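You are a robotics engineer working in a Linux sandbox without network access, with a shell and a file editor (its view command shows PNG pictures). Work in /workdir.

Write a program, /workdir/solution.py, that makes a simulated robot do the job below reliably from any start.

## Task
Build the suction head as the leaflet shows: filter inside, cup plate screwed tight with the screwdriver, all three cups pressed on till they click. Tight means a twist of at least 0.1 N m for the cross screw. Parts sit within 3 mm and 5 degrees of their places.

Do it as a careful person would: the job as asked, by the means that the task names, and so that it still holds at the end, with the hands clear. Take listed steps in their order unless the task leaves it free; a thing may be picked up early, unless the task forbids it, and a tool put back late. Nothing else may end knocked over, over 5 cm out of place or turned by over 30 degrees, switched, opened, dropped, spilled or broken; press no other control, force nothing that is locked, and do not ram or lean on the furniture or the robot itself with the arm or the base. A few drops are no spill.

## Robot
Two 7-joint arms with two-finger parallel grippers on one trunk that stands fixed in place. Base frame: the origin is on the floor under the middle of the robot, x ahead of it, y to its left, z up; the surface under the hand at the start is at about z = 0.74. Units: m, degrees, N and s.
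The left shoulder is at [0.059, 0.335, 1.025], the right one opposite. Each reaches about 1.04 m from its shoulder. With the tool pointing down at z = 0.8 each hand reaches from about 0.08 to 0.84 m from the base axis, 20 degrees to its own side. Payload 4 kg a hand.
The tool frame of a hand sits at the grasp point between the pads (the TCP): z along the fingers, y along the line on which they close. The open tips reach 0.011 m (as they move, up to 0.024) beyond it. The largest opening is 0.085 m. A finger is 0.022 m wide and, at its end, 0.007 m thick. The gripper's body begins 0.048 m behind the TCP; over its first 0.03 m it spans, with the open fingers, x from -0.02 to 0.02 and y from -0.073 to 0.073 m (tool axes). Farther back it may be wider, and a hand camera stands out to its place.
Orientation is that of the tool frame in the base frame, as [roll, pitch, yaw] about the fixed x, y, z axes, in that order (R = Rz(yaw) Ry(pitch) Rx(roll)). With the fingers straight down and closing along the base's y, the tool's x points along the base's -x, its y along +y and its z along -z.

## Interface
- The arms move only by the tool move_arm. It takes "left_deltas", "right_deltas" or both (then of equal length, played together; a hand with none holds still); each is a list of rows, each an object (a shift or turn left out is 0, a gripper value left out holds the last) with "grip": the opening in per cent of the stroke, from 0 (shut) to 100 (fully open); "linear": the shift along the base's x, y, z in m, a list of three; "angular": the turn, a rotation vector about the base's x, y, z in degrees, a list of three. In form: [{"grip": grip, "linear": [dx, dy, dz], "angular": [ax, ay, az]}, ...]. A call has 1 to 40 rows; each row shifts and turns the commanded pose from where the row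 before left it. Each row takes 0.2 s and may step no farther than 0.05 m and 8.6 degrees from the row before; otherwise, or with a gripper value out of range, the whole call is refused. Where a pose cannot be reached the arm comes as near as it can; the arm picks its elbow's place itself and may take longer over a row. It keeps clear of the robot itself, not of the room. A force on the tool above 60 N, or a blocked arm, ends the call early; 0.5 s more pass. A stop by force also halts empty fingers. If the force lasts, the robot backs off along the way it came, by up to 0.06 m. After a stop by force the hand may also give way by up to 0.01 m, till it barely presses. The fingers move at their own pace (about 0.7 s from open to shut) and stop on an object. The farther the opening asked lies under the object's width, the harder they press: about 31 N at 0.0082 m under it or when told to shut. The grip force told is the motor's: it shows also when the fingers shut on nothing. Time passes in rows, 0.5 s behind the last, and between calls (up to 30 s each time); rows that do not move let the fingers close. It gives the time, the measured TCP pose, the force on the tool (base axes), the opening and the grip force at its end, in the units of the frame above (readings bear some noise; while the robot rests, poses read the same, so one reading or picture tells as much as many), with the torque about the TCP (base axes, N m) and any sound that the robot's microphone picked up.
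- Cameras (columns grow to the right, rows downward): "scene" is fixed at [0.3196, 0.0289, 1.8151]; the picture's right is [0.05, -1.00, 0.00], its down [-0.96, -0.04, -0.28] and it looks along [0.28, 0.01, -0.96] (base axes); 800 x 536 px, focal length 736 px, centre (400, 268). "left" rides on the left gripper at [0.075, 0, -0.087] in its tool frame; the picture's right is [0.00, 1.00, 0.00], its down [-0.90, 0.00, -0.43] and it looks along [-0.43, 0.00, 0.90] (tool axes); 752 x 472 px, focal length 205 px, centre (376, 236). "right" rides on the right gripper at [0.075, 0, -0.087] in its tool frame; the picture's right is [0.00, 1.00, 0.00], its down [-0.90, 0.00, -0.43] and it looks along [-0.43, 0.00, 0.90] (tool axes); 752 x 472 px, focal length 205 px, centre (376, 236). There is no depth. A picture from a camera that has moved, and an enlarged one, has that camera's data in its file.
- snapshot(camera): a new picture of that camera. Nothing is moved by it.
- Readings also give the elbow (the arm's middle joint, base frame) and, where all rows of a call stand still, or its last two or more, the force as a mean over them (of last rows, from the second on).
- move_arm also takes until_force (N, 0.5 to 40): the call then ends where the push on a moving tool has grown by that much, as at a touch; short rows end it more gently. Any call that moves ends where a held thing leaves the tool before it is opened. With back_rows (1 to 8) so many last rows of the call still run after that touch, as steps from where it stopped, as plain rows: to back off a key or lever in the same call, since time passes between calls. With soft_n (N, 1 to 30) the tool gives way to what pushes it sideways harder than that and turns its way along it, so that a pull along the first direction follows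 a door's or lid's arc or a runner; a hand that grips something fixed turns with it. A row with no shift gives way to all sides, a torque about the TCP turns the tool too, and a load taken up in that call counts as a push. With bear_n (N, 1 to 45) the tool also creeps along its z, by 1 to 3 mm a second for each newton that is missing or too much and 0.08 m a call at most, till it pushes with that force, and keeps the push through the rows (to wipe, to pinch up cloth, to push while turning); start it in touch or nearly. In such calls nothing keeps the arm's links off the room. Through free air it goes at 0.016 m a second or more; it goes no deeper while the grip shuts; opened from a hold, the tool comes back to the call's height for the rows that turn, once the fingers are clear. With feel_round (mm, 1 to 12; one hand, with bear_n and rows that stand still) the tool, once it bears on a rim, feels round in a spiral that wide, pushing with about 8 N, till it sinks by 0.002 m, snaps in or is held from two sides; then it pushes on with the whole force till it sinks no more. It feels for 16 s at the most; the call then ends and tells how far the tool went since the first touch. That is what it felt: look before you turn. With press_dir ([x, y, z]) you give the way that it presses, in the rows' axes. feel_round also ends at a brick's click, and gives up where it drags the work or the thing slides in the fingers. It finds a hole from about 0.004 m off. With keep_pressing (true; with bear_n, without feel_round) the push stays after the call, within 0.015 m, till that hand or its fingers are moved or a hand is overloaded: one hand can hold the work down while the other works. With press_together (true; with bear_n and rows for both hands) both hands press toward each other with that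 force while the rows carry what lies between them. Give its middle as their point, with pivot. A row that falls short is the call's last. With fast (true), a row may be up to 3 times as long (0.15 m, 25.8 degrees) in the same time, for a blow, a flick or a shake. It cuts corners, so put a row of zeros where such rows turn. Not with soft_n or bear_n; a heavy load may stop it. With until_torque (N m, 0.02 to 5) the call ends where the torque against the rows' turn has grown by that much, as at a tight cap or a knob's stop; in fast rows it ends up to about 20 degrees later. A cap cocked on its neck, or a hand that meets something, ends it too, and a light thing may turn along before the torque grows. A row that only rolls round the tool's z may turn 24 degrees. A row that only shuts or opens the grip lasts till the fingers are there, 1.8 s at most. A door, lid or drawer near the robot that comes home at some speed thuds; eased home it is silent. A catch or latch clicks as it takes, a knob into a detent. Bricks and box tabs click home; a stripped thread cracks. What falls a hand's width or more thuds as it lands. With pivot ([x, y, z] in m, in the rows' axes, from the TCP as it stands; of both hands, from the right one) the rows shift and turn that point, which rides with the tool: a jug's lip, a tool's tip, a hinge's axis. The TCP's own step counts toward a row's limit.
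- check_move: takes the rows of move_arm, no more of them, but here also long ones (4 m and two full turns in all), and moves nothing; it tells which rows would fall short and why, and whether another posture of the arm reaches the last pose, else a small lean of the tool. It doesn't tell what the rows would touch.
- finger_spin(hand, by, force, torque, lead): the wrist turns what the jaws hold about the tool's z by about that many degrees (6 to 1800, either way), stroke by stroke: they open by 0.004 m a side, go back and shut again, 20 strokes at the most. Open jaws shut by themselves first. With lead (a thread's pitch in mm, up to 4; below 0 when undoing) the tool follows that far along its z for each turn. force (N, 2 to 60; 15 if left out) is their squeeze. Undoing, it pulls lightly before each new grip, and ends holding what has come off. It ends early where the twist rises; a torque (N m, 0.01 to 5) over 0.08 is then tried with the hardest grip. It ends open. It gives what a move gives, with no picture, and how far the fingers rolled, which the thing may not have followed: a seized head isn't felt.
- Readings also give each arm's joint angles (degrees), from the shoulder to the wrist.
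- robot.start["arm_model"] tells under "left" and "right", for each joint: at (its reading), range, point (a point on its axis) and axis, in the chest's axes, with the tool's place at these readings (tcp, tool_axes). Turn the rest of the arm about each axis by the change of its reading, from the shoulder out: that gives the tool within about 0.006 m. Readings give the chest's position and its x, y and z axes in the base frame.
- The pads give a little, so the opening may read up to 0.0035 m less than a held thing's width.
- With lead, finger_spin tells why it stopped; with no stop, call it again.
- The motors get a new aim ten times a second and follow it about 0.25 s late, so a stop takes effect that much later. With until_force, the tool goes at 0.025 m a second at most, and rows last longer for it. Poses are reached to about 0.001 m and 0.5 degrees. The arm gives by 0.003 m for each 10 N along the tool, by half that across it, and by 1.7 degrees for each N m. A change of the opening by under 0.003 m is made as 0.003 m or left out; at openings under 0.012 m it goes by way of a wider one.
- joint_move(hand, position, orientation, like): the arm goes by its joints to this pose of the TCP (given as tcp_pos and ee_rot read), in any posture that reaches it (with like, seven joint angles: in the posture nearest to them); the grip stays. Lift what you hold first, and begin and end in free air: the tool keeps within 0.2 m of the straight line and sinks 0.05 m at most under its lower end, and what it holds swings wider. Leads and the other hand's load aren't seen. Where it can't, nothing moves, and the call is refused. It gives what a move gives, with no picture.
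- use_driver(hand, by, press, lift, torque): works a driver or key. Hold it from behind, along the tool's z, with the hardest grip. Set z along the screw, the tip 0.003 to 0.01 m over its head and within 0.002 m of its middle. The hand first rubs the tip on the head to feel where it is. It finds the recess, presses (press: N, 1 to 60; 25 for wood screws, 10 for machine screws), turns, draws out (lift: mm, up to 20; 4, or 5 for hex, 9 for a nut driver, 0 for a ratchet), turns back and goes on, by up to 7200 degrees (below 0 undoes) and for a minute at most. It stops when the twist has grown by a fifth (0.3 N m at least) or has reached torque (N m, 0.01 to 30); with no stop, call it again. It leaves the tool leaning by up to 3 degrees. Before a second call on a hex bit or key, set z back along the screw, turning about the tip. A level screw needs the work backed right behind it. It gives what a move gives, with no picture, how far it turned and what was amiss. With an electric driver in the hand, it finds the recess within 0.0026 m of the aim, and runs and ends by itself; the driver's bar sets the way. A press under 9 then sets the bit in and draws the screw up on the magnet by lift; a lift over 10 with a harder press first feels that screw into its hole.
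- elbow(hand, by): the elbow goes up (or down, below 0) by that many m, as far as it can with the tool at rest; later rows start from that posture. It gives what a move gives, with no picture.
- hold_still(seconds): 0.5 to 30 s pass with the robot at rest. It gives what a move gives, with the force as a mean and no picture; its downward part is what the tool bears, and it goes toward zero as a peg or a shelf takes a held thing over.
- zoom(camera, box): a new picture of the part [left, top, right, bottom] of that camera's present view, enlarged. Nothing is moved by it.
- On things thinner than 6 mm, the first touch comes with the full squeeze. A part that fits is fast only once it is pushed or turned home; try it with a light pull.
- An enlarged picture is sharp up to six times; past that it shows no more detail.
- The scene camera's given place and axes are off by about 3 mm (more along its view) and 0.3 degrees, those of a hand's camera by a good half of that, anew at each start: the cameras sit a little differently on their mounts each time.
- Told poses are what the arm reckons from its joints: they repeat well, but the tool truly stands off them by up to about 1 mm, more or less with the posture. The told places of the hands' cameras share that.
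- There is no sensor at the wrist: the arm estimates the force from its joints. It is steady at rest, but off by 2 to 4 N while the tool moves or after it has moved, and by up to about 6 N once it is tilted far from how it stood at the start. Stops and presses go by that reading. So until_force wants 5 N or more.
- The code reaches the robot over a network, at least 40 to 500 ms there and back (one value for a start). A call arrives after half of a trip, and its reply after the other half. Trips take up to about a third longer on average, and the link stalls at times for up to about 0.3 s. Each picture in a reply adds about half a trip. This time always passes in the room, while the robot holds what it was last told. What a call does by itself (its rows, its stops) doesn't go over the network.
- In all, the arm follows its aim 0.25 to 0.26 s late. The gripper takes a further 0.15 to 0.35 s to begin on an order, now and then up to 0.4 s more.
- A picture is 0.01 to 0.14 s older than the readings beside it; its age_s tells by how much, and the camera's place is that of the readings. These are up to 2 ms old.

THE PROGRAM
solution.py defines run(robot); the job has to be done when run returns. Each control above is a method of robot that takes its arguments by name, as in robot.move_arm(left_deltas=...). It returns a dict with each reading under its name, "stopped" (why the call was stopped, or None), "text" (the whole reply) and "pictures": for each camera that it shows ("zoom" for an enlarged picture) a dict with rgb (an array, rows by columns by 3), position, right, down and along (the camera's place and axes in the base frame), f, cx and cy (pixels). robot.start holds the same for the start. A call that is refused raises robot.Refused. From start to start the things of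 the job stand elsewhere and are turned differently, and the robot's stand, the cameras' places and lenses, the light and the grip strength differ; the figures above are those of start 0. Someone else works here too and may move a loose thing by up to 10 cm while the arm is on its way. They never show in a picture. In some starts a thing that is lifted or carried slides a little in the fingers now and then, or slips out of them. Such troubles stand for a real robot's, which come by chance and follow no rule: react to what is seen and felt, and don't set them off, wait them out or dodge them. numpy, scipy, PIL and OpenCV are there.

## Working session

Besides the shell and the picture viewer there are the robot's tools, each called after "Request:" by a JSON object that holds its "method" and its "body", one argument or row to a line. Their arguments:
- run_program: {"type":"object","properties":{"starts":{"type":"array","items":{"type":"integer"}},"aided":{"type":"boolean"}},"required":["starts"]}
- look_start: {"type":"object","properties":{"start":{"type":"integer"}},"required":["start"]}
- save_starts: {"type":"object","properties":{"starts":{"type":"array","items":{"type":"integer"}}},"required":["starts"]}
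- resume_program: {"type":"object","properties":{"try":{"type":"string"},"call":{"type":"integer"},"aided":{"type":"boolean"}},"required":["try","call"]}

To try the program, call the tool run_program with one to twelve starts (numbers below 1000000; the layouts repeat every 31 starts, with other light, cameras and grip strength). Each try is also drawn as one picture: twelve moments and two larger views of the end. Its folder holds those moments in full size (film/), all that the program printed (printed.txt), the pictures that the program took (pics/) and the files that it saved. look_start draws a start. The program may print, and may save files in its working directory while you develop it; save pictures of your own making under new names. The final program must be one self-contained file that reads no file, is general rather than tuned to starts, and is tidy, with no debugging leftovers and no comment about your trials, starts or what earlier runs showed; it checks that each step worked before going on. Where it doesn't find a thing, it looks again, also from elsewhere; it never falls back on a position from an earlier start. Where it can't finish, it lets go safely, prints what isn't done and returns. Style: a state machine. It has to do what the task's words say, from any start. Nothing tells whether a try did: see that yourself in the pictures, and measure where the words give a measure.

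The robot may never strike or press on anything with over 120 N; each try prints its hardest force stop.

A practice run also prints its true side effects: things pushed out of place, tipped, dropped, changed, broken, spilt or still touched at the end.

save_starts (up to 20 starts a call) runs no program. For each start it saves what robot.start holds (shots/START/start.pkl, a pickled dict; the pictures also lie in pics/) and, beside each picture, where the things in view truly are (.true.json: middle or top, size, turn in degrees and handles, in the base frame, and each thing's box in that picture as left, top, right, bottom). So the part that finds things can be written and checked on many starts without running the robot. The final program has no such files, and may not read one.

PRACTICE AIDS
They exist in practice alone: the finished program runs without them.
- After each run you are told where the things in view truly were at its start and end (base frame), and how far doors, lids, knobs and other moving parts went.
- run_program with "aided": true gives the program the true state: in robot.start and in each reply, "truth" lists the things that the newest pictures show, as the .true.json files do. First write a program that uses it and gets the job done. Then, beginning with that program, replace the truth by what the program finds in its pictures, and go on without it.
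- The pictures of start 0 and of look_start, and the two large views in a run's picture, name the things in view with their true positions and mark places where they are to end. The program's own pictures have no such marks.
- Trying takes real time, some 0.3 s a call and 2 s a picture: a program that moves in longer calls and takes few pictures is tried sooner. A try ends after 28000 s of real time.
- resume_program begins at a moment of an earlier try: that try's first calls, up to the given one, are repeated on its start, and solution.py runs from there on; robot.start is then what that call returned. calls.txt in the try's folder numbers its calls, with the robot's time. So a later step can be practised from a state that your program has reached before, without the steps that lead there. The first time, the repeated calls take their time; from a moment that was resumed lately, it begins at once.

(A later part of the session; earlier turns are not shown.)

```bash
cd /workdir; cat src/60_hands.py
```

```text
# ----------------------------------------------------------- finding and handling

STROKE_TURN = 270

# From the housing's top: where the left hand looks from (x, y, z, yaw), and the spots that are searched for screws.
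LOOKOUTS = ((0.0, 0.12, 0.02, 270), (-0.09, 0.09, 0.02, 30), (0.0, 0.1, 0.14, 170), (-0.15, 0.2, 0.14, 30))
TILES = sorted(box((-0.33, -0.11, 0.11, 0.3), (-0.45, -0.2, 0.08, 0.36), [-HOUSING_TOP]), key=np.linalg.norm)


class Worker:
    """The skills that the job's steps are made of: to find, take, carry, set in and put down."""

    def __init__(self, robot):
        readings = dict(robot.start)
        self.left, self.right = self.arms = [Arm(robot, name, readings) for name in ("left", "right")]
        self.scene = Camera(robot, "scene")
        self.bench, self.upset, self.tried, self.homes = None, False, [], {}

    def other(self, arm):
        return self.right if arm is self.left else self.left

    # Getting about

    def travel(self, arm, goal, alone=True):
        """Takes a hand to a pose by the lowest way that clears the bench."""
        if near(arm.pose, goal, 0.003, 2):
            return
        if alone:
            self.park(self.other(arm))
        if arm.parked and arm.parking:
            arm.go(*arm.retreat[arm.parking - 1::-1])
        relief, points = self.bench.relief(), arm.points()
        aside = pose([0.45, 0.15 * arm.side, 0.9], tool_axes(120 * arm.side))
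        routes = [[], [aside]] if arm.load else [[], arm.retreat[:1], [aside]]
        for by_way_of, least in itertools.product(routes, (0.03, 0.07, 0.12, 0.18)):
            way = flight(arm, [*by_way_of, goal], relief, least)
            cruise = arm.path(way, 0.012, 4)[len(arm.path(way[:1], 0.012, 4)) - 1:]
            if all(relief.room(apply(raised(T, -0.012), points)) == 0.012 for T in cruise) and arm.can_follow(way + [goal]):
                return arm.go(*way, goal, step=0.015 if arm.load else 0.045)
        raise Setback(f"the {arm.name} hand has no clear way")

    def hover(self, arm, point, yaw):
        self.travel(arm, lookout(arm, point, yaw, self.bench.relief()))

    def lift_off(self, arm, height):
        """Lifts a hand; if it or its load is under the head's overhang, it is drawn out first."""
        relief = self.bench.relief()
        for steps in range(10):
            roofed = relief.roofed(apply(arm.pose, arm.points()), 0.006)
            if not len(roofed):
                break
            outward = unit((roofed.mean(axis=0) - origin(self.bench.housing)) * [1, 1, 0])
            arm.go(shifted(arm.pose, 0.012 * outward) if steps else backed(arm.pose, 0.02), step=0.006)
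        arm.lift(height, step=0.008)

    def park(self, *arms):
        for arm in arms or self.arms:
            if not arm.parked:
                self.travel(arm, arm.retreat[0], alone=False)
            if not arm.parked:
                arm.go(*arm.retreat[:arm.parking + 1])

    # Finding

    def overview(self, point=None, radius=None):
        return self.scene.look(point, radius, hidden=self.left.solids + self.right.solids)

    def scan(self, look, passed_over):
        """Notes the loose things that one camera shows; look(point, radius) takes its pictures.

        After a setback a thing may have fallen any way, so what is newly seen is inspected.
        """
        bench, whole, new = self.bench, look(), []
        for kind, guesses in bench.coloured_spots(whole, passed_over):
            known = [t for t in bench.all(kind) if any(apart(t.middle, foot) < 0.008 for foot, _ in guesses)]
            if known:
                bench.note(known[0])
            elif not passed_over or bench.unseen(kind):
                middle = np.mean([foot for foot, _ in guesses], axis=0) + 0.02 * Z
                new.append(bench.recognise(kind, look(middle, kind.radius + 0.03), guesses, 0.007))
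                bench.note(new[-1])
        examined = [screw.middle for screw in bench.all(SCREW)] + bench.misses
        for tile in apply(bench.housing, TILES):
            if bench.unseen(SCREW) and angle(tile - whole.position, -Z) < 55:
                for foot in bench.small_marks(look(tile, 0.16))[:5]:
                    if bench.unseen(SCREW) and all(apart(foot, p) > 0.01 for p in examined):
                        examined.append(foot)
                        screw = bench.recognise(SCREW, look(foot, 0.03), [(foot, None)], 0.003)
                        if all(apart(screw.middle, miss) > 0.01 for miss in bench.misses):
                            new.append(screw)
                            bench.note(screw)
        for thing in sorted(new, key=lambda thing: -thing.quality):
            likely = thing.quality > (0.36 if thing.kind is SCREW else 0.0)
            if self.upset and likely and (thing in bench.loose or bench.unseen(thing.kind)):
                self.inspect(thing)

    def sees(self, arm, thing):
        return self.bench.relief(thing).shows(thing, origin(arm.pose @ arm.camera.place))

    def vantages(self, arm, thing):
        """Tool poses over a thing, or else beside it, turned step by step, from which the hand's camera sees it."""
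        over, relief, others = thing.middle + 0.08 * Z, self.bench.relief(), self.bench.relief(thing)
        yaws = arm.posture(pose(over, tool_axes(0)))[3] + np.arange(-120, 121, 20)
        for beside in (0, 0.05, 0.09):
            poses = [lookout(arm, over - beside * heading(yaw), yaw, relief) for yaw in yaws]
            good = [T for T in poses if others.shows(thing, origin(T @ arm.camera.place))]
            if len(good) > 3:
                break
        return good or poses

    def inspect(self, thing):
        """Looks at a thing from three sides, and notes it as it truly sits."""
        arm = min(self.arms, key=lambda arm: apart(arm.shoulder, thing.middle))
        arm.grip(STROKE)
        poses, views = self.vantages(arm, thing), []
        for i in sorted({0, len(poses) // 2, len(poses) - 1}):
            with suppress(Setback):
                self.travel(arm, poses[i])
                views.append(arm.look(thing.middle, 1.4 * thing.kind.radius + 0.018))
        leaning = self.bench.recognise_leaning(thing, views) if len(views) > 1 else thing
        if leaning.quality > Bench.LEAST_QUALITY[thing.kind]:
            self.bench.forget(thing)
            self.bench.note(leaning)

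    def survey(self):
        """Finds the loose things with the scene camera and, while some are missing, with the hands' cameras."""
        self.park()
        self.scan(self.overview, [])
        for (x, y, z, yaw), arm in itertools.product(LOOKOUTS, self.arms):
            if any(self.bench.unseen(kind) for kind in KINDS):
                self.hover(arm, origin(self.bench.housing) + [x, y * arm.side, z], yaw * arm.side)
                self.scan(arm.look, list(self.bench.loose))
        self.upset = False

    def find(self, kind):
        self.survey()
        if not self.bench.all(kind):
            self.bench.misses = []
            raise Setback(f"no {kind.name} is to be seen")
        return self.bench.all(kind)

    def look_again(self, arm, thing):
        """A close look at a thing under the hand, from another side if it is hidden; returns it as it now lies."""
        kind = thing.kind
        if not self.sees(arm, thing):
            self.travel(arm, min(self.vantages(arm, thing), key=lambda T: difference(arm.pose, T)[1]))
        hint = bearing(thing.pose[:3, 0] if kind is CUP_PLATE else thing.axis)
        floors = [floor for floor in self.bench.floors(kind, thing.middle) if abs(floor - thing.floor) < 0.02]
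        guesses = [(np.append(thing.middle[:2], floor), hint) for floor in floors or [thing.floor]]
        self.bench.forget(thing)
        seen = self.bench.recognise(kind, arm.look(thing.middle, kind.radius + 0.012), guesses, 0.004, thing)
        if not self.bench.note(seen):
            self.bench.misses.append(thing.middle)
            raise Setback(f"the {kind.name} is not where it was")
        return seen

    def confirm(self, kind, seats):
        """Looks which of these seats hold their part, and records those; returns whether the kind is complete."""
        if seats:
            self.hover(self.left, apply(self.bench.housing, 0.08 * Z if kind is SCREW else [-0.05, 0, 0.13]), 180)
        self.bench.mounted = [thing for thing in self.bench.mounted if thing.kind is not kind]
        for seat in seats:
            view = self.left.look(apply(seat, kind.length / 2 * Z), kind.radius + 0.025)
            seen, quality = fit([view], SEATED_LOOKS[kind], seat, (0.002, 0.002, 0), rounds=5)
            if quality > Bench.LEAST_QUALITY[kind] and apart(origin(seen), origin(seat)) < 0.003:
                self.bench.mounted.append(Thing(kind, seat))
        return not self.bench.free_seats(kind)

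    # Taking

    def plan(self, thing, goals, arms, for_good=True, limit=np.inf, more=()):
        """The best grasp that brings a thing to one of the goals: for good, or just to another place."""
        return best_grasp(arms, thing, grasps_on(thing, for_good), goals, self.bench.relief(thing, more), self.tried, limit)

    def take(self, thing, plan):
        """Takes a thing by the grasp that plan(thing) gives; returns the arm, or None if there is no grasp."""
        for looks in range(4):
            grasp = plan(thing)
            if not grasp:
                return None
            arm = grasp.arm
            if looks and hovers(arm, grasp):
                break
            try:
                if abs(arm.opening - grasp.opening) > 0.002:
                    arm.grip(grasp.opening)
                self.travel(arm, arm.within_reach(grasp.before(HOVER)))
            except Setback:
                self.tried.append(grasp.pose)
                raise
            if looks == 0 or looks < 3 and self.sees(arm, thing):
                thing = self.look_again(arm, thing)
        self.tried.append(grasp.pose)
        self.close_on(thing, grasp)
        self.homes.setdefault(thing.kind, thing.pose)
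        self.lift_off(arm, 0.02)
        return arm

    def close_on(self, thing, grasp):
        arm, kind = grasp.arm, thing.kind
        if abs(arm.opening - grasp.opening) > 0.002:
            arm.grip(grasp.opening)
        arm.go_exactly(grasp.before(HOVER - 0.005))
        self.bench.forget(thing)
        arm.move(grasp.pose, step=0.004, until_force=10)
        if origin(arm.pose)[2] > origin(grasp.pose)[2] + 0.004:
            raise Setback(f"the fingers met something on their way to the {kind.name}")
        rise = 0.0
        if kind is SCREW and thing.lies and arm.lower(0.004, 5, 0.001):
            rise = origin(arm.pose)[2] + 0.001 - origin(grasp.pose)[2]
            arm.lift(0.001)
        arm.go_exactly(raised(grasp.pose, rise))
        hold = hold_of(raised(arm.pose, -rise), thing)
        arm.grip(0)
        least, most = (0.005, 0.021) if kind is SCREW else (0.55 * grasp.span, grasp.span + 0.003)
        if not least < arm.opening < most:
            arm.grip(grasp.opening)
            raise Setback(f"the fingers did not close on the {kind.name}")
        arm.load = Thing(kind, shifted(hold, -apply(hold, kind.grip_at * Z)[1] * Y))

    def check_load(self, arm):
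        """Measures how the load sits in the fingers; returns the picture."""
        kind = arm.load.kind
        view = arm.look(arm.held.along(0.3 * kind.length), kind.radius + 0.02)
        pivot = pose(arm.load.along(kind.grip_at))
        squeeze = np.diag([1, min(1, arm.opening / kind.width) if kind is SUCTION_CUP else 1, 1, 1])
        looks = [(name, moved(squeeze @ inverse(pivot) @ arm.load.pose, solids))
                 for name, solids in HELD_LOOKS.get(kind, kind.looks)]
        shift = np.array((0.0015, 0.0007, 0.0002) if kind is SCREW else (0.002, 0.0007, 0.0015))
        T, quality = max((fit([view], looks, arm.pose @ pivot, k * shift, k * np.array((1, 3, 2.5)), arm.pose[:3, :3], rounds=5)
                          for k in (0.5, 1, 1.5)), key=lambda result: result[1])
        arm.load = Thing(kind, inverse(arm.pose) @ T @ inverse(pivot) @ arm.load.pose, quality)
        if quality < 0.33:
            raise Setback(f"the {kind.name} sits askew in the fingers")
        return view

    # Giving up the load

    def choose_goal(self, arm, goals):
        _, goal = best_goal(arm, arm.load.pose, max(arm.opening, arm.load.kind.width) + 0.006, goals, self.bench.relief())
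        if goal is None:
            raise Setback(f"the {arm.load.kind.name} cannot be brought to its place as it is held")
        return goal

    def bring(self, arm, goal, height, marks=None):
        """Carries the load to this height over the goal; returns the goal as the marks round it show it there."""
        self.travel(arm, raised(goal @ inverse(arm.load.pose), height))
        view = self.check_load(arm)
        if not marks:
            return goal
        sight = unit(origin(goal) - view.position)
        seen, quality = fit([view], marks, goal, (0.002 * sight[2] ** 2, 0.002, 0), frame=axes(Z, sight),
                            hidden=arm.held.solids, rounds=5)
        return seen if quality > 0.35 else goal

    def set_in(self, arm, goal, depth, slack, offsets):
        """Lowers the load into a seat of this depth till it is within the slack of the goal, trying each offset."""
        for offset in offsets:
            seat = shifted(goal, offset) @ inverse(arm.load.pose)
            arm.go_exactly(raised(seat, depth + 0.003))
            arm.lower(depth + 0.006)
            if origin(arm.pose)[2] < origin(seat)[2] + slack:
                return
            arm.lift(origin(seat)[2] + depth + 0.003 - origin(arm.pose)[2], step=0.004)
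        raise Setback(f"the {arm.load.kind.name} does not go in")

    def release(self, arm, play=0.008):
        """Opens the fingers a little and lifts them off."""
        arm.let_go(max(arm.opening, arm.load.kind.width) + play)
        arm.lift(HOVER, step=0.01)

    def put_down(self, arm, goals):
        goal = self.choose_goal(arm, goals)
        self.travel(arm, raised(goal @ inverse(arm.load.pose), 0.02))
        arm.lower(0.033)
        self.release(arm)

    def at_home(self, thing):
        """Whether this is the screwdriver, lying where it was found."""
        if thing.kind is not DRIVER:
            return False
        home = Thing(DRIVER, self.homes.get(DRIVER, thing.pose))
        return apart(thing.middle, home.middle) < 0.03 and angle(thing.axis, home.axis) < 12

    def resting_places(self, kind, side):
        """Goals at which to leave a thing; for the screwdriver, where it was found or on bare table just beside."""
        if kind is not DRIVER:
            return spare_places(kind, self.bench.relief(), side)
        home, relief = raised(self.homes[DRIVER], 0.003), self.bench.relief(*self.bench.all(DRIVER))
        line = apply(home, np.linspace(0 * Z, DRIVER.length * Z, 30))
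        return [(shifted(home, offset), 300 * np.linalg.norm(offset)) for offset in probing(0.007, 3)
                if not offset.any() or relief.height(line + offset, 0.012).max() < TABLE + 0.001]

    def move_aside(self, thing, side):
        """Moves a thing to a place where it can be taken well; returns whether it could."""
        places = self.resting_places(thing.kind, side)
        arm = self.take(thing, lambda seen: self.plan(seen, places, self.arms, for_good=False))
        if arm:
            self.put_down(arm, places)
        return bool(arm)

    def fetch(self, kind, goals, arms=None):
        """Takes a thing so that it can go to one of the goals, moving awkward ones or their neighbours first."""
        arms = arms or self.arms
        side = min(arms, key=lambda arm: apart(arm.shoulder, origin(goals[0][0]))).side
        for limit in (9, 14, 19, np.inf):
            things = self.find(kind)
            plans = [(grasp.cost, i) for i, thing in enumerate(things) if (grasp := self.plan(thing, goals, arms, limit=limit))]
            if plans:
                arm = self.take(things[min(plans)[1]], lambda seen: self.plan(seen, goals, arms, limit=limit + 3))
                if arm:
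                    return arm
                continue
            neighbours = [t for t in self.bench.loose if t.kind is not kind
                          and any(apart(t.middle, thing.middle) < t.kind.radius + 0.06 for thing in things)]
            any(self.move_aside(thing, side) for thing in things + neighbours if not self.at_home(thing))
        for thing in self.bench.all(kind):
            self.bench.forget(thing)
            self.bench.misses.append(thing.middle)
        raise Setback(f"there is no way to take the {kind.name}")

    def hand_over(self, giver, hold, width):
        """The other hand takes the screwdriver, to hold it in this way where it is so wide."""
        taker = self.other(giver)
        taker.grip(width + 0.025)
        self.travel(taker, backed(giver.held.pose @ inverse(hold), 0.08), alone=False)
        view = taker.look(giver.held.middle, 0.1)
        to_middle = pose(0.11 * Z)
        looks = [(name, moved(inverse(to_middle), solids)) for name, solids in HELD_LOOKS[DRIVER]]
        starts = [giver.pose @ pose([x, 0, z]) @ giver.load.pose @ to_middle for x, z, _ in probing(0.006, 2)]
        seen, quality = best_fit(starts, lambda T: fit([view], looks, T, (0.0015, 0.0015, 0.001), (1.3, 1.3, 0),
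                                                       T[:3, :3], giver.solids[:6], rounds=5), 0.42)
        if quality < 0.3:
            raise Setback("the screwdriver does not show where it should be held")
        grasp = seen @ inverse(to_middle) @ inverse(hold)
        taker.go_exactly(backed(grasp, 0.06))
        taker.move(grasp, step=0.004, until_force=8)
        if not near(taker.pose, grasp, 0.004, 3):
            taker.go(backed(taker.pose, 0.08))
            raise Setback("the fingers met the screwdriver too early")
        taker.grip(0)
        if not 0.75 * width < taker.opening < 1.3 * width:
            taker.grip(width + 0.025)
            taker.go(backed(taker.pose, 0.08))
            raise Setback("the fingers did not close on the screwdriver")
        taker.load = Thing(DRIVER, hold)
        giver.let_go(giver.opening + 0.025)
        giver.go(backed(giver.pose, 0.09), step=0.02)

    # Cups

    def push_home(self, arm, seat):
        """Presses on a loose cup with the shut fingers."""
        arm.grip(0)
        rim = apply(raised(seat, LOOSE_CUP - CUP_SEAT), SUCTION_CUP.length * Z)
        touches = [backed(pose(rim, tool_axes(yaw) @ turn(Y, pitch)), fingertip(0))
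                   for pitch in (0, -10, 10, -20, 20) for yaw in range(0, 360, 15)]
        touch = min(touches, key=lambda T: arm.strain(T) + angle(T[:3, 2], -Z) / 5 + difference(arm.pose, T)[1] / 90)
        self.travel(arm, raised(touch, 0.005))
        arm.lower(0.025)
        arm.press(origin(touch)[2] - 0.02)
        arm.lift(HOVER)

    def straighten(self, arm, seat, grasp):
        """Sets a cup upright, as it has some play on its nipple; returns whether it stands straight."""
        for _ in range(5):
            arm.grip(SUCTION_CUP.width + 0.013)
            self.travel(arm, raised(grasp, HOVER))
            view = arm.look(apply(seat, 0.02 * Z), 0.04)
            seen, quality = fit([view], SUCTION_CUP.looks, seat, (0.0003, 0.0003, 0.0005), (4, 4, 0), rounds=5)
            if quality < 0.35 or angle(seen[:3, 2], Z) < 2.3:
                return quality >= 0.35
            lean = SUCTION_CUP.grip_at * seen[:3, 2] * [1, 1, 0]
            arm.go_exactly(shifted(grasp, lean + 0.025 * Z))
            arm.lower(0.025, 10, 0.004)
            arm.grip(0)
            arm.go(shifted(arm.pose, -lean - 0.0015 * unit(lean)), step=0.002)
        arm.grip(SUCTION_CUP.width + 0.013)
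        return False

    # Driving

    def driver_axes(self, arm, head):
        """How to hold the screwdriver at a stroke's start: upright, or leaning as far as the arm's length asks."""
        boss = apply(self.bench.housing, (BOSS_TOP + 0.015) * Z)
        toward = np.cross(Z, unit((arm.shoulder - head) * [1, 1, 0]))
        yaw = arm.posture(pose(head + 0.16 * Z, tool_axes(0)))[3] + STROKE_TURN / 2 + 5
        R = tool_axes(yaw) @ arm.load.pose[:3, :3]
        for lean in range(12):
            leaning = swing(R[:, 2], turn(toward, lean) @ Z) @ R
            poses = [pose(boss, leaning)] + [pose(head, leaning @ turn(Z, -a)) for a in range(0, STROKE_TURN + 1, 45)]
            if all(arm.posture(T @ inverse(arm.load.pose))[0] < 0.725 for T in poses):
                break
        return leaning

    def find_bit(self, arm, R):
        """Measures where the bit is: by a touch on the plate's boss, and in a picture with the boss behind it."""
        boss = apply(self.bench.housing, BOSS_TOP * Z)
        self.travel(arm, pose(boss + 0.012 * Z, R) @ inverse(arm.load.pose))
        for _ in range(3):
            if not arm.lower(0.025, 5, 0.001):
                raise Setback("the bit does not touch the plate")
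            excess = origin(arm.held.pose)[2] - boss[2]
            arm.load = Thing(DRIVER, arm.load.pose @ pose(-excess * Z))
            if abs(excess) < 0.0006:
                break
        arm.lift(0.01)
        view = arm.look(origin(arm.held.pose), 0.03)
        starts = [arm.pose @ pose(slide * X) @ arm.load.pose @ pose(R=turn(Z, spin))
                  for slide in (0, -0.004, 0.004, -0.008, 0.008, -0.012, 0.012) for spin in (0, 45)]
        seen, quality = best_fit(starts, lambda T: fit([view], [("dark", WINGS)], T, (0.002, 0.0015, 0), (0, 0, 20),
                                                       arm.pose[:3, :3], moved(T, BLADE)), 0.65)
        if quality < 0.4:
            raise Setback("the bit does not show where it should be")
        tip = apply(inverse(arm.pose), origin(seen))
        arm.load = Thing(DRIVER, pose(tip, swing(arm.load.axis, arm.load.along(0.165) - tip) @ arm.load.pose[:3, :3]))

    def set_bit(self, arm, head, R):
        """Lowers the bit into the recess of the screw head at this point."""
        arm.go(*[pose(head + height * Z, R) @ inverse(arm.load.pose) for height in (0.022, 0.005)], step=0.012)
        arm.rest()
        miss = (head - origin(arm.held.pose)) * [1, 1, 0]
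        if np.linalg.norm(miss) > 0.0005:
            arm.go(shifted(arm.pose, miss - 0.001 * Z))
        arm.lower(0.016, 5, 0.001)

    def find_head(self, arm, seat):
        """The top of the screw that stands in this seat, as the driving hand sees it, or None."""
        top = apply(seat, SCREW.length * Z)
        self.find_bit(arm, self.driver_axes(arm, top))
        self.travel(arm, pose(top + 0.035 * Z, self.driver_axes(arm, top)) @ inverse(arm.load.pose))
        seen, quality = fit([arm.look(top, 0.03)], SEATED_LOOKS[SCREW], seat, (0.002, 0.002, 0),
                            hidden=arm.held.solids, rounds=5)
        return apply(seen, SCREW.length * Z) if quality > 0.48 else None

    def drive(self, arm, head):
        """Drives the screw whose head stood at this point, stroke by stroke, till it is down and the twist rises."""
        def left_to_go():
            return origin(arm.held.pose)[2] - (head[2] - RECESS - SCREW_TRAVEL)

        least = SCREW_TRAVEL
        for _ in range(14):
            self.find_bit(arm, self.driver_axes(arm, head))
            R = self.driver_axes(arm, head)
            self.set_bit(arm, head, R)
            risen = arm.twist(head, R[:, 2], STROKE_TURN, 8.2 if min(least, left_to_go()) > 0.0016 else 3.0)
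            least = min(least, left_to_go())
            tight = risen and left_to_go() < 0.0012 and arm.twist(head, R[:, 2], 24, 2.0)
            arm.lift(0.03, step=0.006)
            if tight:
                return
        raise Setback("the screw does not get tight")
```

```bash
cd /workdir; cat src/10_geometry.py src/15_models.py
```

```text
"""Builds the suction head: filter, cup plate, two screws and three cups.

The job is a state machine (class Job). Each state finds what it needs in new
pictures, acts, checks the outcome and names the next state. Poses are 4 x 4
matrices in the base frame; lengths are in m, angles in degrees.
"""
import functools
import itertools
from collections import Counter
from contextlib import suppress
from dataclasses import dataclass, field, replace

import cv2
import numpy as np
from scipy.spatial.transform import Rotation

X, Y, Z = np.eye(3)
TABLE = 0.74


class Setback(Exception):
    """A step did not work; its state may be tried again."""


# --------------------------------------------------------------------- geometry

def unit(v):
    v = np.asarray(v, float)
    return v / np.linalg.norm(v, axis=-1, keepdims=True)


def turn(axis, degrees):
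    return rotation(unit(axis) * degrees)


def rotation(vector):
    return cv2.Rodrigues(np.radians(vector))[0]


def rotation_vector(R):
    return Rotation.from_matrix(R).as_rotvec(degrees=True)


def heading(degrees):
    return turn(Z, degrees) @ X


def bearing(v):
    return float(np.degrees(np.arctan2(v[1], v[0])))


def wrap(degrees):
    return (degrees + 180.0) % 360.0 - 180.0


def angle(a, b):
    return float(np.degrees(np.arccos(np.clip(unit(a) @ unit(b), -1, 1))))


def swing(a, b):
    """The least rotation that takes direction a to direction b."""
    axis = np.cross(a, b)
    return turn(axis, angle(a, b)) if np.linalg.norm(axis) > 1e-9 else np.eye(3)


def axes(z, x):
    """The rotation with this z axis and its x axis nearest to x."""
    z = unit(z)
    y = unit(np.cross(z, x))
    return np.column_stack([np.cross(y, z), y, z])


def pose(position=(0, 0, 0), R=np.eye(3)):
    T = np.eye(4)
    T[:3, :3], T[:3, 3] = R, position
    return T


def origin(T):
    return T[:3, 3]


def inverse(T):
    return pose(-T[:3, :3].T @ origin(T), T[:3, :3].T)


def apply(T, points):
    return np.asarray(points, float) @ T[:3, :3].T + origin(T)


def shifted(T, by):
    return pose(by) @ T


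def raised(T, by):
    return shifted(T, by * Z)


def backed(T, by):
    """The tool pose T drawn back along its fingers."""
    return T @ pose(-by * Z)


def apart(a, b):
    """The level distance between two points."""
    return float(np.hypot(*(np.asarray(a)[:2] - np.asarray(b)[:2])))


def difference(A, B):
    """The distance and the angle between two poses."""
    cosine = (np.sum(A[:3, :3] * B[:3, :3]) - 1) / 2
    return float(np.linalg.norm(origin(A) - origin(B))), float(np.degrees(np.arccos(np.clip(cosine, -1, 1))))


def near(A, B, distance, degrees):
    return all(np.less(difference(A, B), (distance, degrees)))


def tool_axes(yaw, lean=(0, 0, 0)):
    """Fingers down, turned by yaw about the vertical, then leaned by a rotation vector."""
    return rotation(lean) @ turn(Z, yaw) @ np.diag([-1.0, 1, -1])


def yaw_and_lean(R):
    lean = swing(-Z, R[:, 2])
    return bearing(-lean.T @ R[:, 0]), rotation_vector(lean)


def ring(radius, z, centre=(0, 0), n=32, phase=0.0):
    a = np.radians(phase + np.arange(n) * 360 / n)
    return np.column_stack([centre[0] + radius * np.cos(a), centre[1] + radius * np.sin(a), np.full(n, z)])


def lathe(*profile, centre=(0, 0)):
    """A turned body as convex solids, from (z, radius) pairs."""
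    rings = [ring(r, z, centre) for z, r in profile]
    return [np.vstack(pair) for pair in zip(rings, rings[1:])]


def box(xs, ys, zs):
    return np.array(list(itertools.product(xs, ys, zs)), float)


def moved(T, solids):
    return [apply(T, s) for s in solids]


def probing(pitch, rings):
    """Level offsets from the middle outward, on a grid of triangles."""
    grid = [pitch * (i * X + j * heading(60)) for i, j in itertools.product(range(-rings, rings + 1), repeat=2)]
    return sorted((p for p in grid if np.linalg.norm(p) < pitch * (rings + 0.01)), key=np.linalg.norm)


# ------------------------------------------------------------- the parts' shapes
# A turned part has its origin at the end that goes into the assembly; its z runs to the other end.

HOUSING_TOP = 0.075
SCREW_HOLES = np.array([[0, 0.035, 0], [0, -0.035, 0]])
NIPPLES = np.array([0.058 * heading(a) for a in (60, -60, 180)])
PLATE_TOP, NIPPLE_TOP, BOSS_TOP = 0.008, 0.023, 0.030
RACK_TOP, RECESS = 0.012, 0.003
FILTER_DEPTH, SCREW_TRAVEL, CUP_SEAT, LOOSE_CUP = 0.024, 0.006, 0.013, 0.021

FILTER = lathe((0, 0.016), (0.038, 0.016))
CUP = lathe((0, 0.0094), (0.012, 0.0094), (0.0162, 0.0162), (0.0178, 0.0162), (0.0213, 0.0128),
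            (0.0253, 0.0173), (0.0269, 0.0173), (0.0294, 0.0144), (0.035, 0.0197), (0.036, 0.0197))
SHANK = lathe((0, 0.0022), (0.001, 0.003), (0.014, 0.003))
HEAD = lathe((0.014, 0.0055), (0.017, 0.0055), (0.0183, 0.004))
BIT = lathe((0, 0.001), (0.005, 0.0028), (0.013, 0.0028))
WINGS = [np.vstack([box((-r, r), (-w, w), [z]) for z, r, w in ((0, 6e-4, 3e-4), (0.0045, 0.0028, 3e-4), (0.013, 0.0028, 0.0012))])
         @ turn(Z, a) for a in (0, 90)]
BLADE = lathe((0.013, 0.003), (0.103, 0.003))
HANDLE = lathe((0.103, 0.0107), (0.107, 0.0128), (0.122, 0.0122), (0.138, 0.0151), (0.154, 0.0164),
               (0.188, 0.0164), (0.197, 0.0153), (0.202, 0.007))
GREEN_ENDS = lathe((0.105, 0.012), (0.121, 0.012)) + lathe((0.185, 0.016), (0.199, 0.014))
TRIANGLE = [np.vstack([ring(0.0208, z, c) for c in NIPPLES for z in (0, PLATE_TOP)])]
BOSS = lathe((PLATE_TOP, 0.021), (BOSS_TOP, 0.021))
BRASS = [s for c in NIPPLES for s in [np.vstack([ring(0.0084, z, c, 6) for z in (PLATE_TOP, 0.0135)])]
         + lathe((0.0135, 0.0047), (NIPPLE_TOP, 0.0047), centre=c)]
PLATE_HOLES = [ring(0.0037, PLATE_TOP, c) for c in SCREW_HOLES]
PIN_HOLE = [ring(0.0034, PLATE_TOP, (0.035, 0))]

# The fixtures, from the middle of the housing's top.
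SEAL = [ring(0.0235, 0.0005)]
TAPPED_HOLES = [ring(0.0032, 0, c) for c in SCREW_HOLES]
PIN = lathe((0, 0.003), (0.008, 0.003), centre=(0.035, 0))
BASE_PLATE = [box((-0.0655, 0.0655), (-0.0655, 0.0655), (-HOUSING_TOP, 0.008 - HOUSING_TOP))]
HOUSING = lathe((-HOUSING_TOP, 0.048), (0, 0.048)) + [box((0.04, 0.072), (-0.008, 0.008), (-0.05, -0.028))] \
    + [s for x, y in itertools.product((-0.053, 0.053), repeat=2)
       for s in lathe((-HOUSING_TOP, 0.007), (0.015 - HOUSING_TOP, 0.007), centre=(x, y))]
RACK = [box((0.024, 0.094), (-0.327, -0.127), (-HOUSING_TOP, RACK_TOP - HOUSING_TOP)),
        box((-0.022, 0.024), (-0.287, -0.167), (-HOUSING_TOP, RACK_TOP - HOUSING_TOP))]
PEGS = [s for y in (-0.155, -0.227, -0.3) for s in lathe((-0.07, 0.005), (-0.05, 0.005), centre=(0.064, y))]
RACK_HOLES = [ring(0.003, RACK_TOP - HOUSING_TOP, (0, y)) for y in (-0.197, -0.257)]
TABLE_HALF = np.array([0.42, 0.62])

# The leaflet is a tent; it is known by the blue cups in its drawings (across, up the page).
LEAFLET = [box((-d, d), (-0.21, 0.21), (0, 0.265 * (1.08 - d / 0.0965))) for d in np.linspace(0.0965, 0.008, 12)]
LEAFLET_PRINT = np.array([(-0.091 + 0.342 * up, across, 0.94 * up - 0.011) for across, up in [
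    (-0.161, 0.105), (-0.126, 0.034), (-0.09, 0.105), (-0.011, 0.115), (0.037, 0.091),
    (0.042, 0.132), (0.111, 0.143), (0.124, 0.099), (0.158, 0.082), (0.161, 0.111)]])


@dataclass(eq=False)
class Kind:
    """A kind of loose thing: its looks, how it is gripped, and how it lies on its side."""
    name: str
    count: int
    looks: list
    length: float
    width: float
    grip_at: float
    grip_depth: float
    slope: float = 0.0
    lying_height: float = 0.0
    more_solids: list = field(default_factory=list)

    @property
    def solids(self):
        return list({id(s): s for _, solids in self.looks for s in solids}.values()) + self.more_solids

    @property
    def radius(self):
        return float(np.linalg.norm(np.vstack(self.solids) - self.length / 2 * Z, axis=1).max())

    def lying(self, foot, direction):
        tilted = axes(turn(Z, direction) @ turn(Y, -self.slope) @ X, Z)
        return pose(foot + self.lying_height * Z, tilted) @ pose(-self.length / 2 * Z)

    def leaning(self, foot, direction, slope):
        T = pose(foot, axes(turn(Z, direction) @ turn(Y, -slope) @ X, Z)) @ pose(-self.length / 2 * Z)
        return raised(T, foot[2] - apply(T, np.vstack(self.solids))[:, 2].min())

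    def standing(self, foot, yaw=0.0):
        return pose(foot, turn(Z, yaw))

    def upended(self, foot, yaw=0.0):
        return pose(foot + self.length * Z, turn(Z, yaw) @ turn(X, 180))


AIR_FILTER = Kind("filter", 1, [("orange", FILTER)], length=0.038,
                  width=0.032, grip_at=0.033, grip_depth=0.006, lying_height=0.016)
CUP_PLATE = Kind("plate", 1, [("brass", BRASS), ("dark", PLATE_HOLES + PIN_HOLE)], length=BOSS_TOP,
                 width=0.042, grip_at=0.021, grip_depth=0.009, more_solids=TRIANGLE + BOSS)
SCREW = Kind("screw", 2, [("rough", SHANK + HEAD), ("grey", SHANK + HEAD)], length=0.018,
             width=0.011, grip_at=0.0157, grip_depth=0.002, slope=12, lying_height=0.0043)
SUCTION_CUP = Kind("cup", 3, [("blue", CUP)], length=0.036,
                   width=0.039, grip_at=0.031, grip_depth=0.014, slope=16, lying_height=0.0168)
DRIVER = Kind("screwdriver", 1, [("dark", HANDLE), ("dark", BIT)], length=0.202,
              width=0.006, grip_at=0.085, grip_depth=0.007, slope=3.3, lying_height=0.0148, more_solids=BLADE)
KINDS = (AIR_FILTER, CUP_PLATE, SCREW, SUCTION_CUP, DRIVER)

# What shows of a thing in the fingers, and of a part in its seat.
HELD_LOOKS = {CUP_PLATE: CUP_PLATE.looks + [("grey", TRIANGLE)],
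              SCREW: [("grey", SHANK + HEAD), ("grey", [ring(0.0044, 0.0183)])],
              DRIVER: [("grey", HANDLE), ("grey", BLADE), ("dark", BIT)]}
SEATED_LOOKS = {AIR_FILTER: [("orange", lathe((FILTER_DEPTH, 0.016), (0.038, 0.016)))],
                SCREW: [("grey", [ring(0.0044, 0.018)]), ("grey", [ring(0.0028, 0.018)]),
                        ("grey", lathe((0.014, 0.0053), (0.017, 0.0053), (0.018, 0.0044)))],
                CUP_PLATE: CUP_PLATE.looks, SUCTION_CUP: SUCTION_CUP.looks}


@dataclass(eq=False)
class Thing:
    kind: Kind
    pose: np.ndarray
    quality: float = 1.0

    def along(self, length):
        return apply(self.pose, length * Z)

    @property
    def middle(self):
        return self.along(self.kind.length / 2)

    @property
    def axis(self):
        return self.pose[:3, 2]

    @property
    def upright(self):
        return self.axis[2] > 0.8

    @property
    def lies(self):
        return abs(self.axis[2]) < 0.8

    @property
    def solids(self):
        return moved(self.pose, self.kind.solids)

    @property
    def floor(self):
        return np.vstack(self.solids)[:, 2].min()
```

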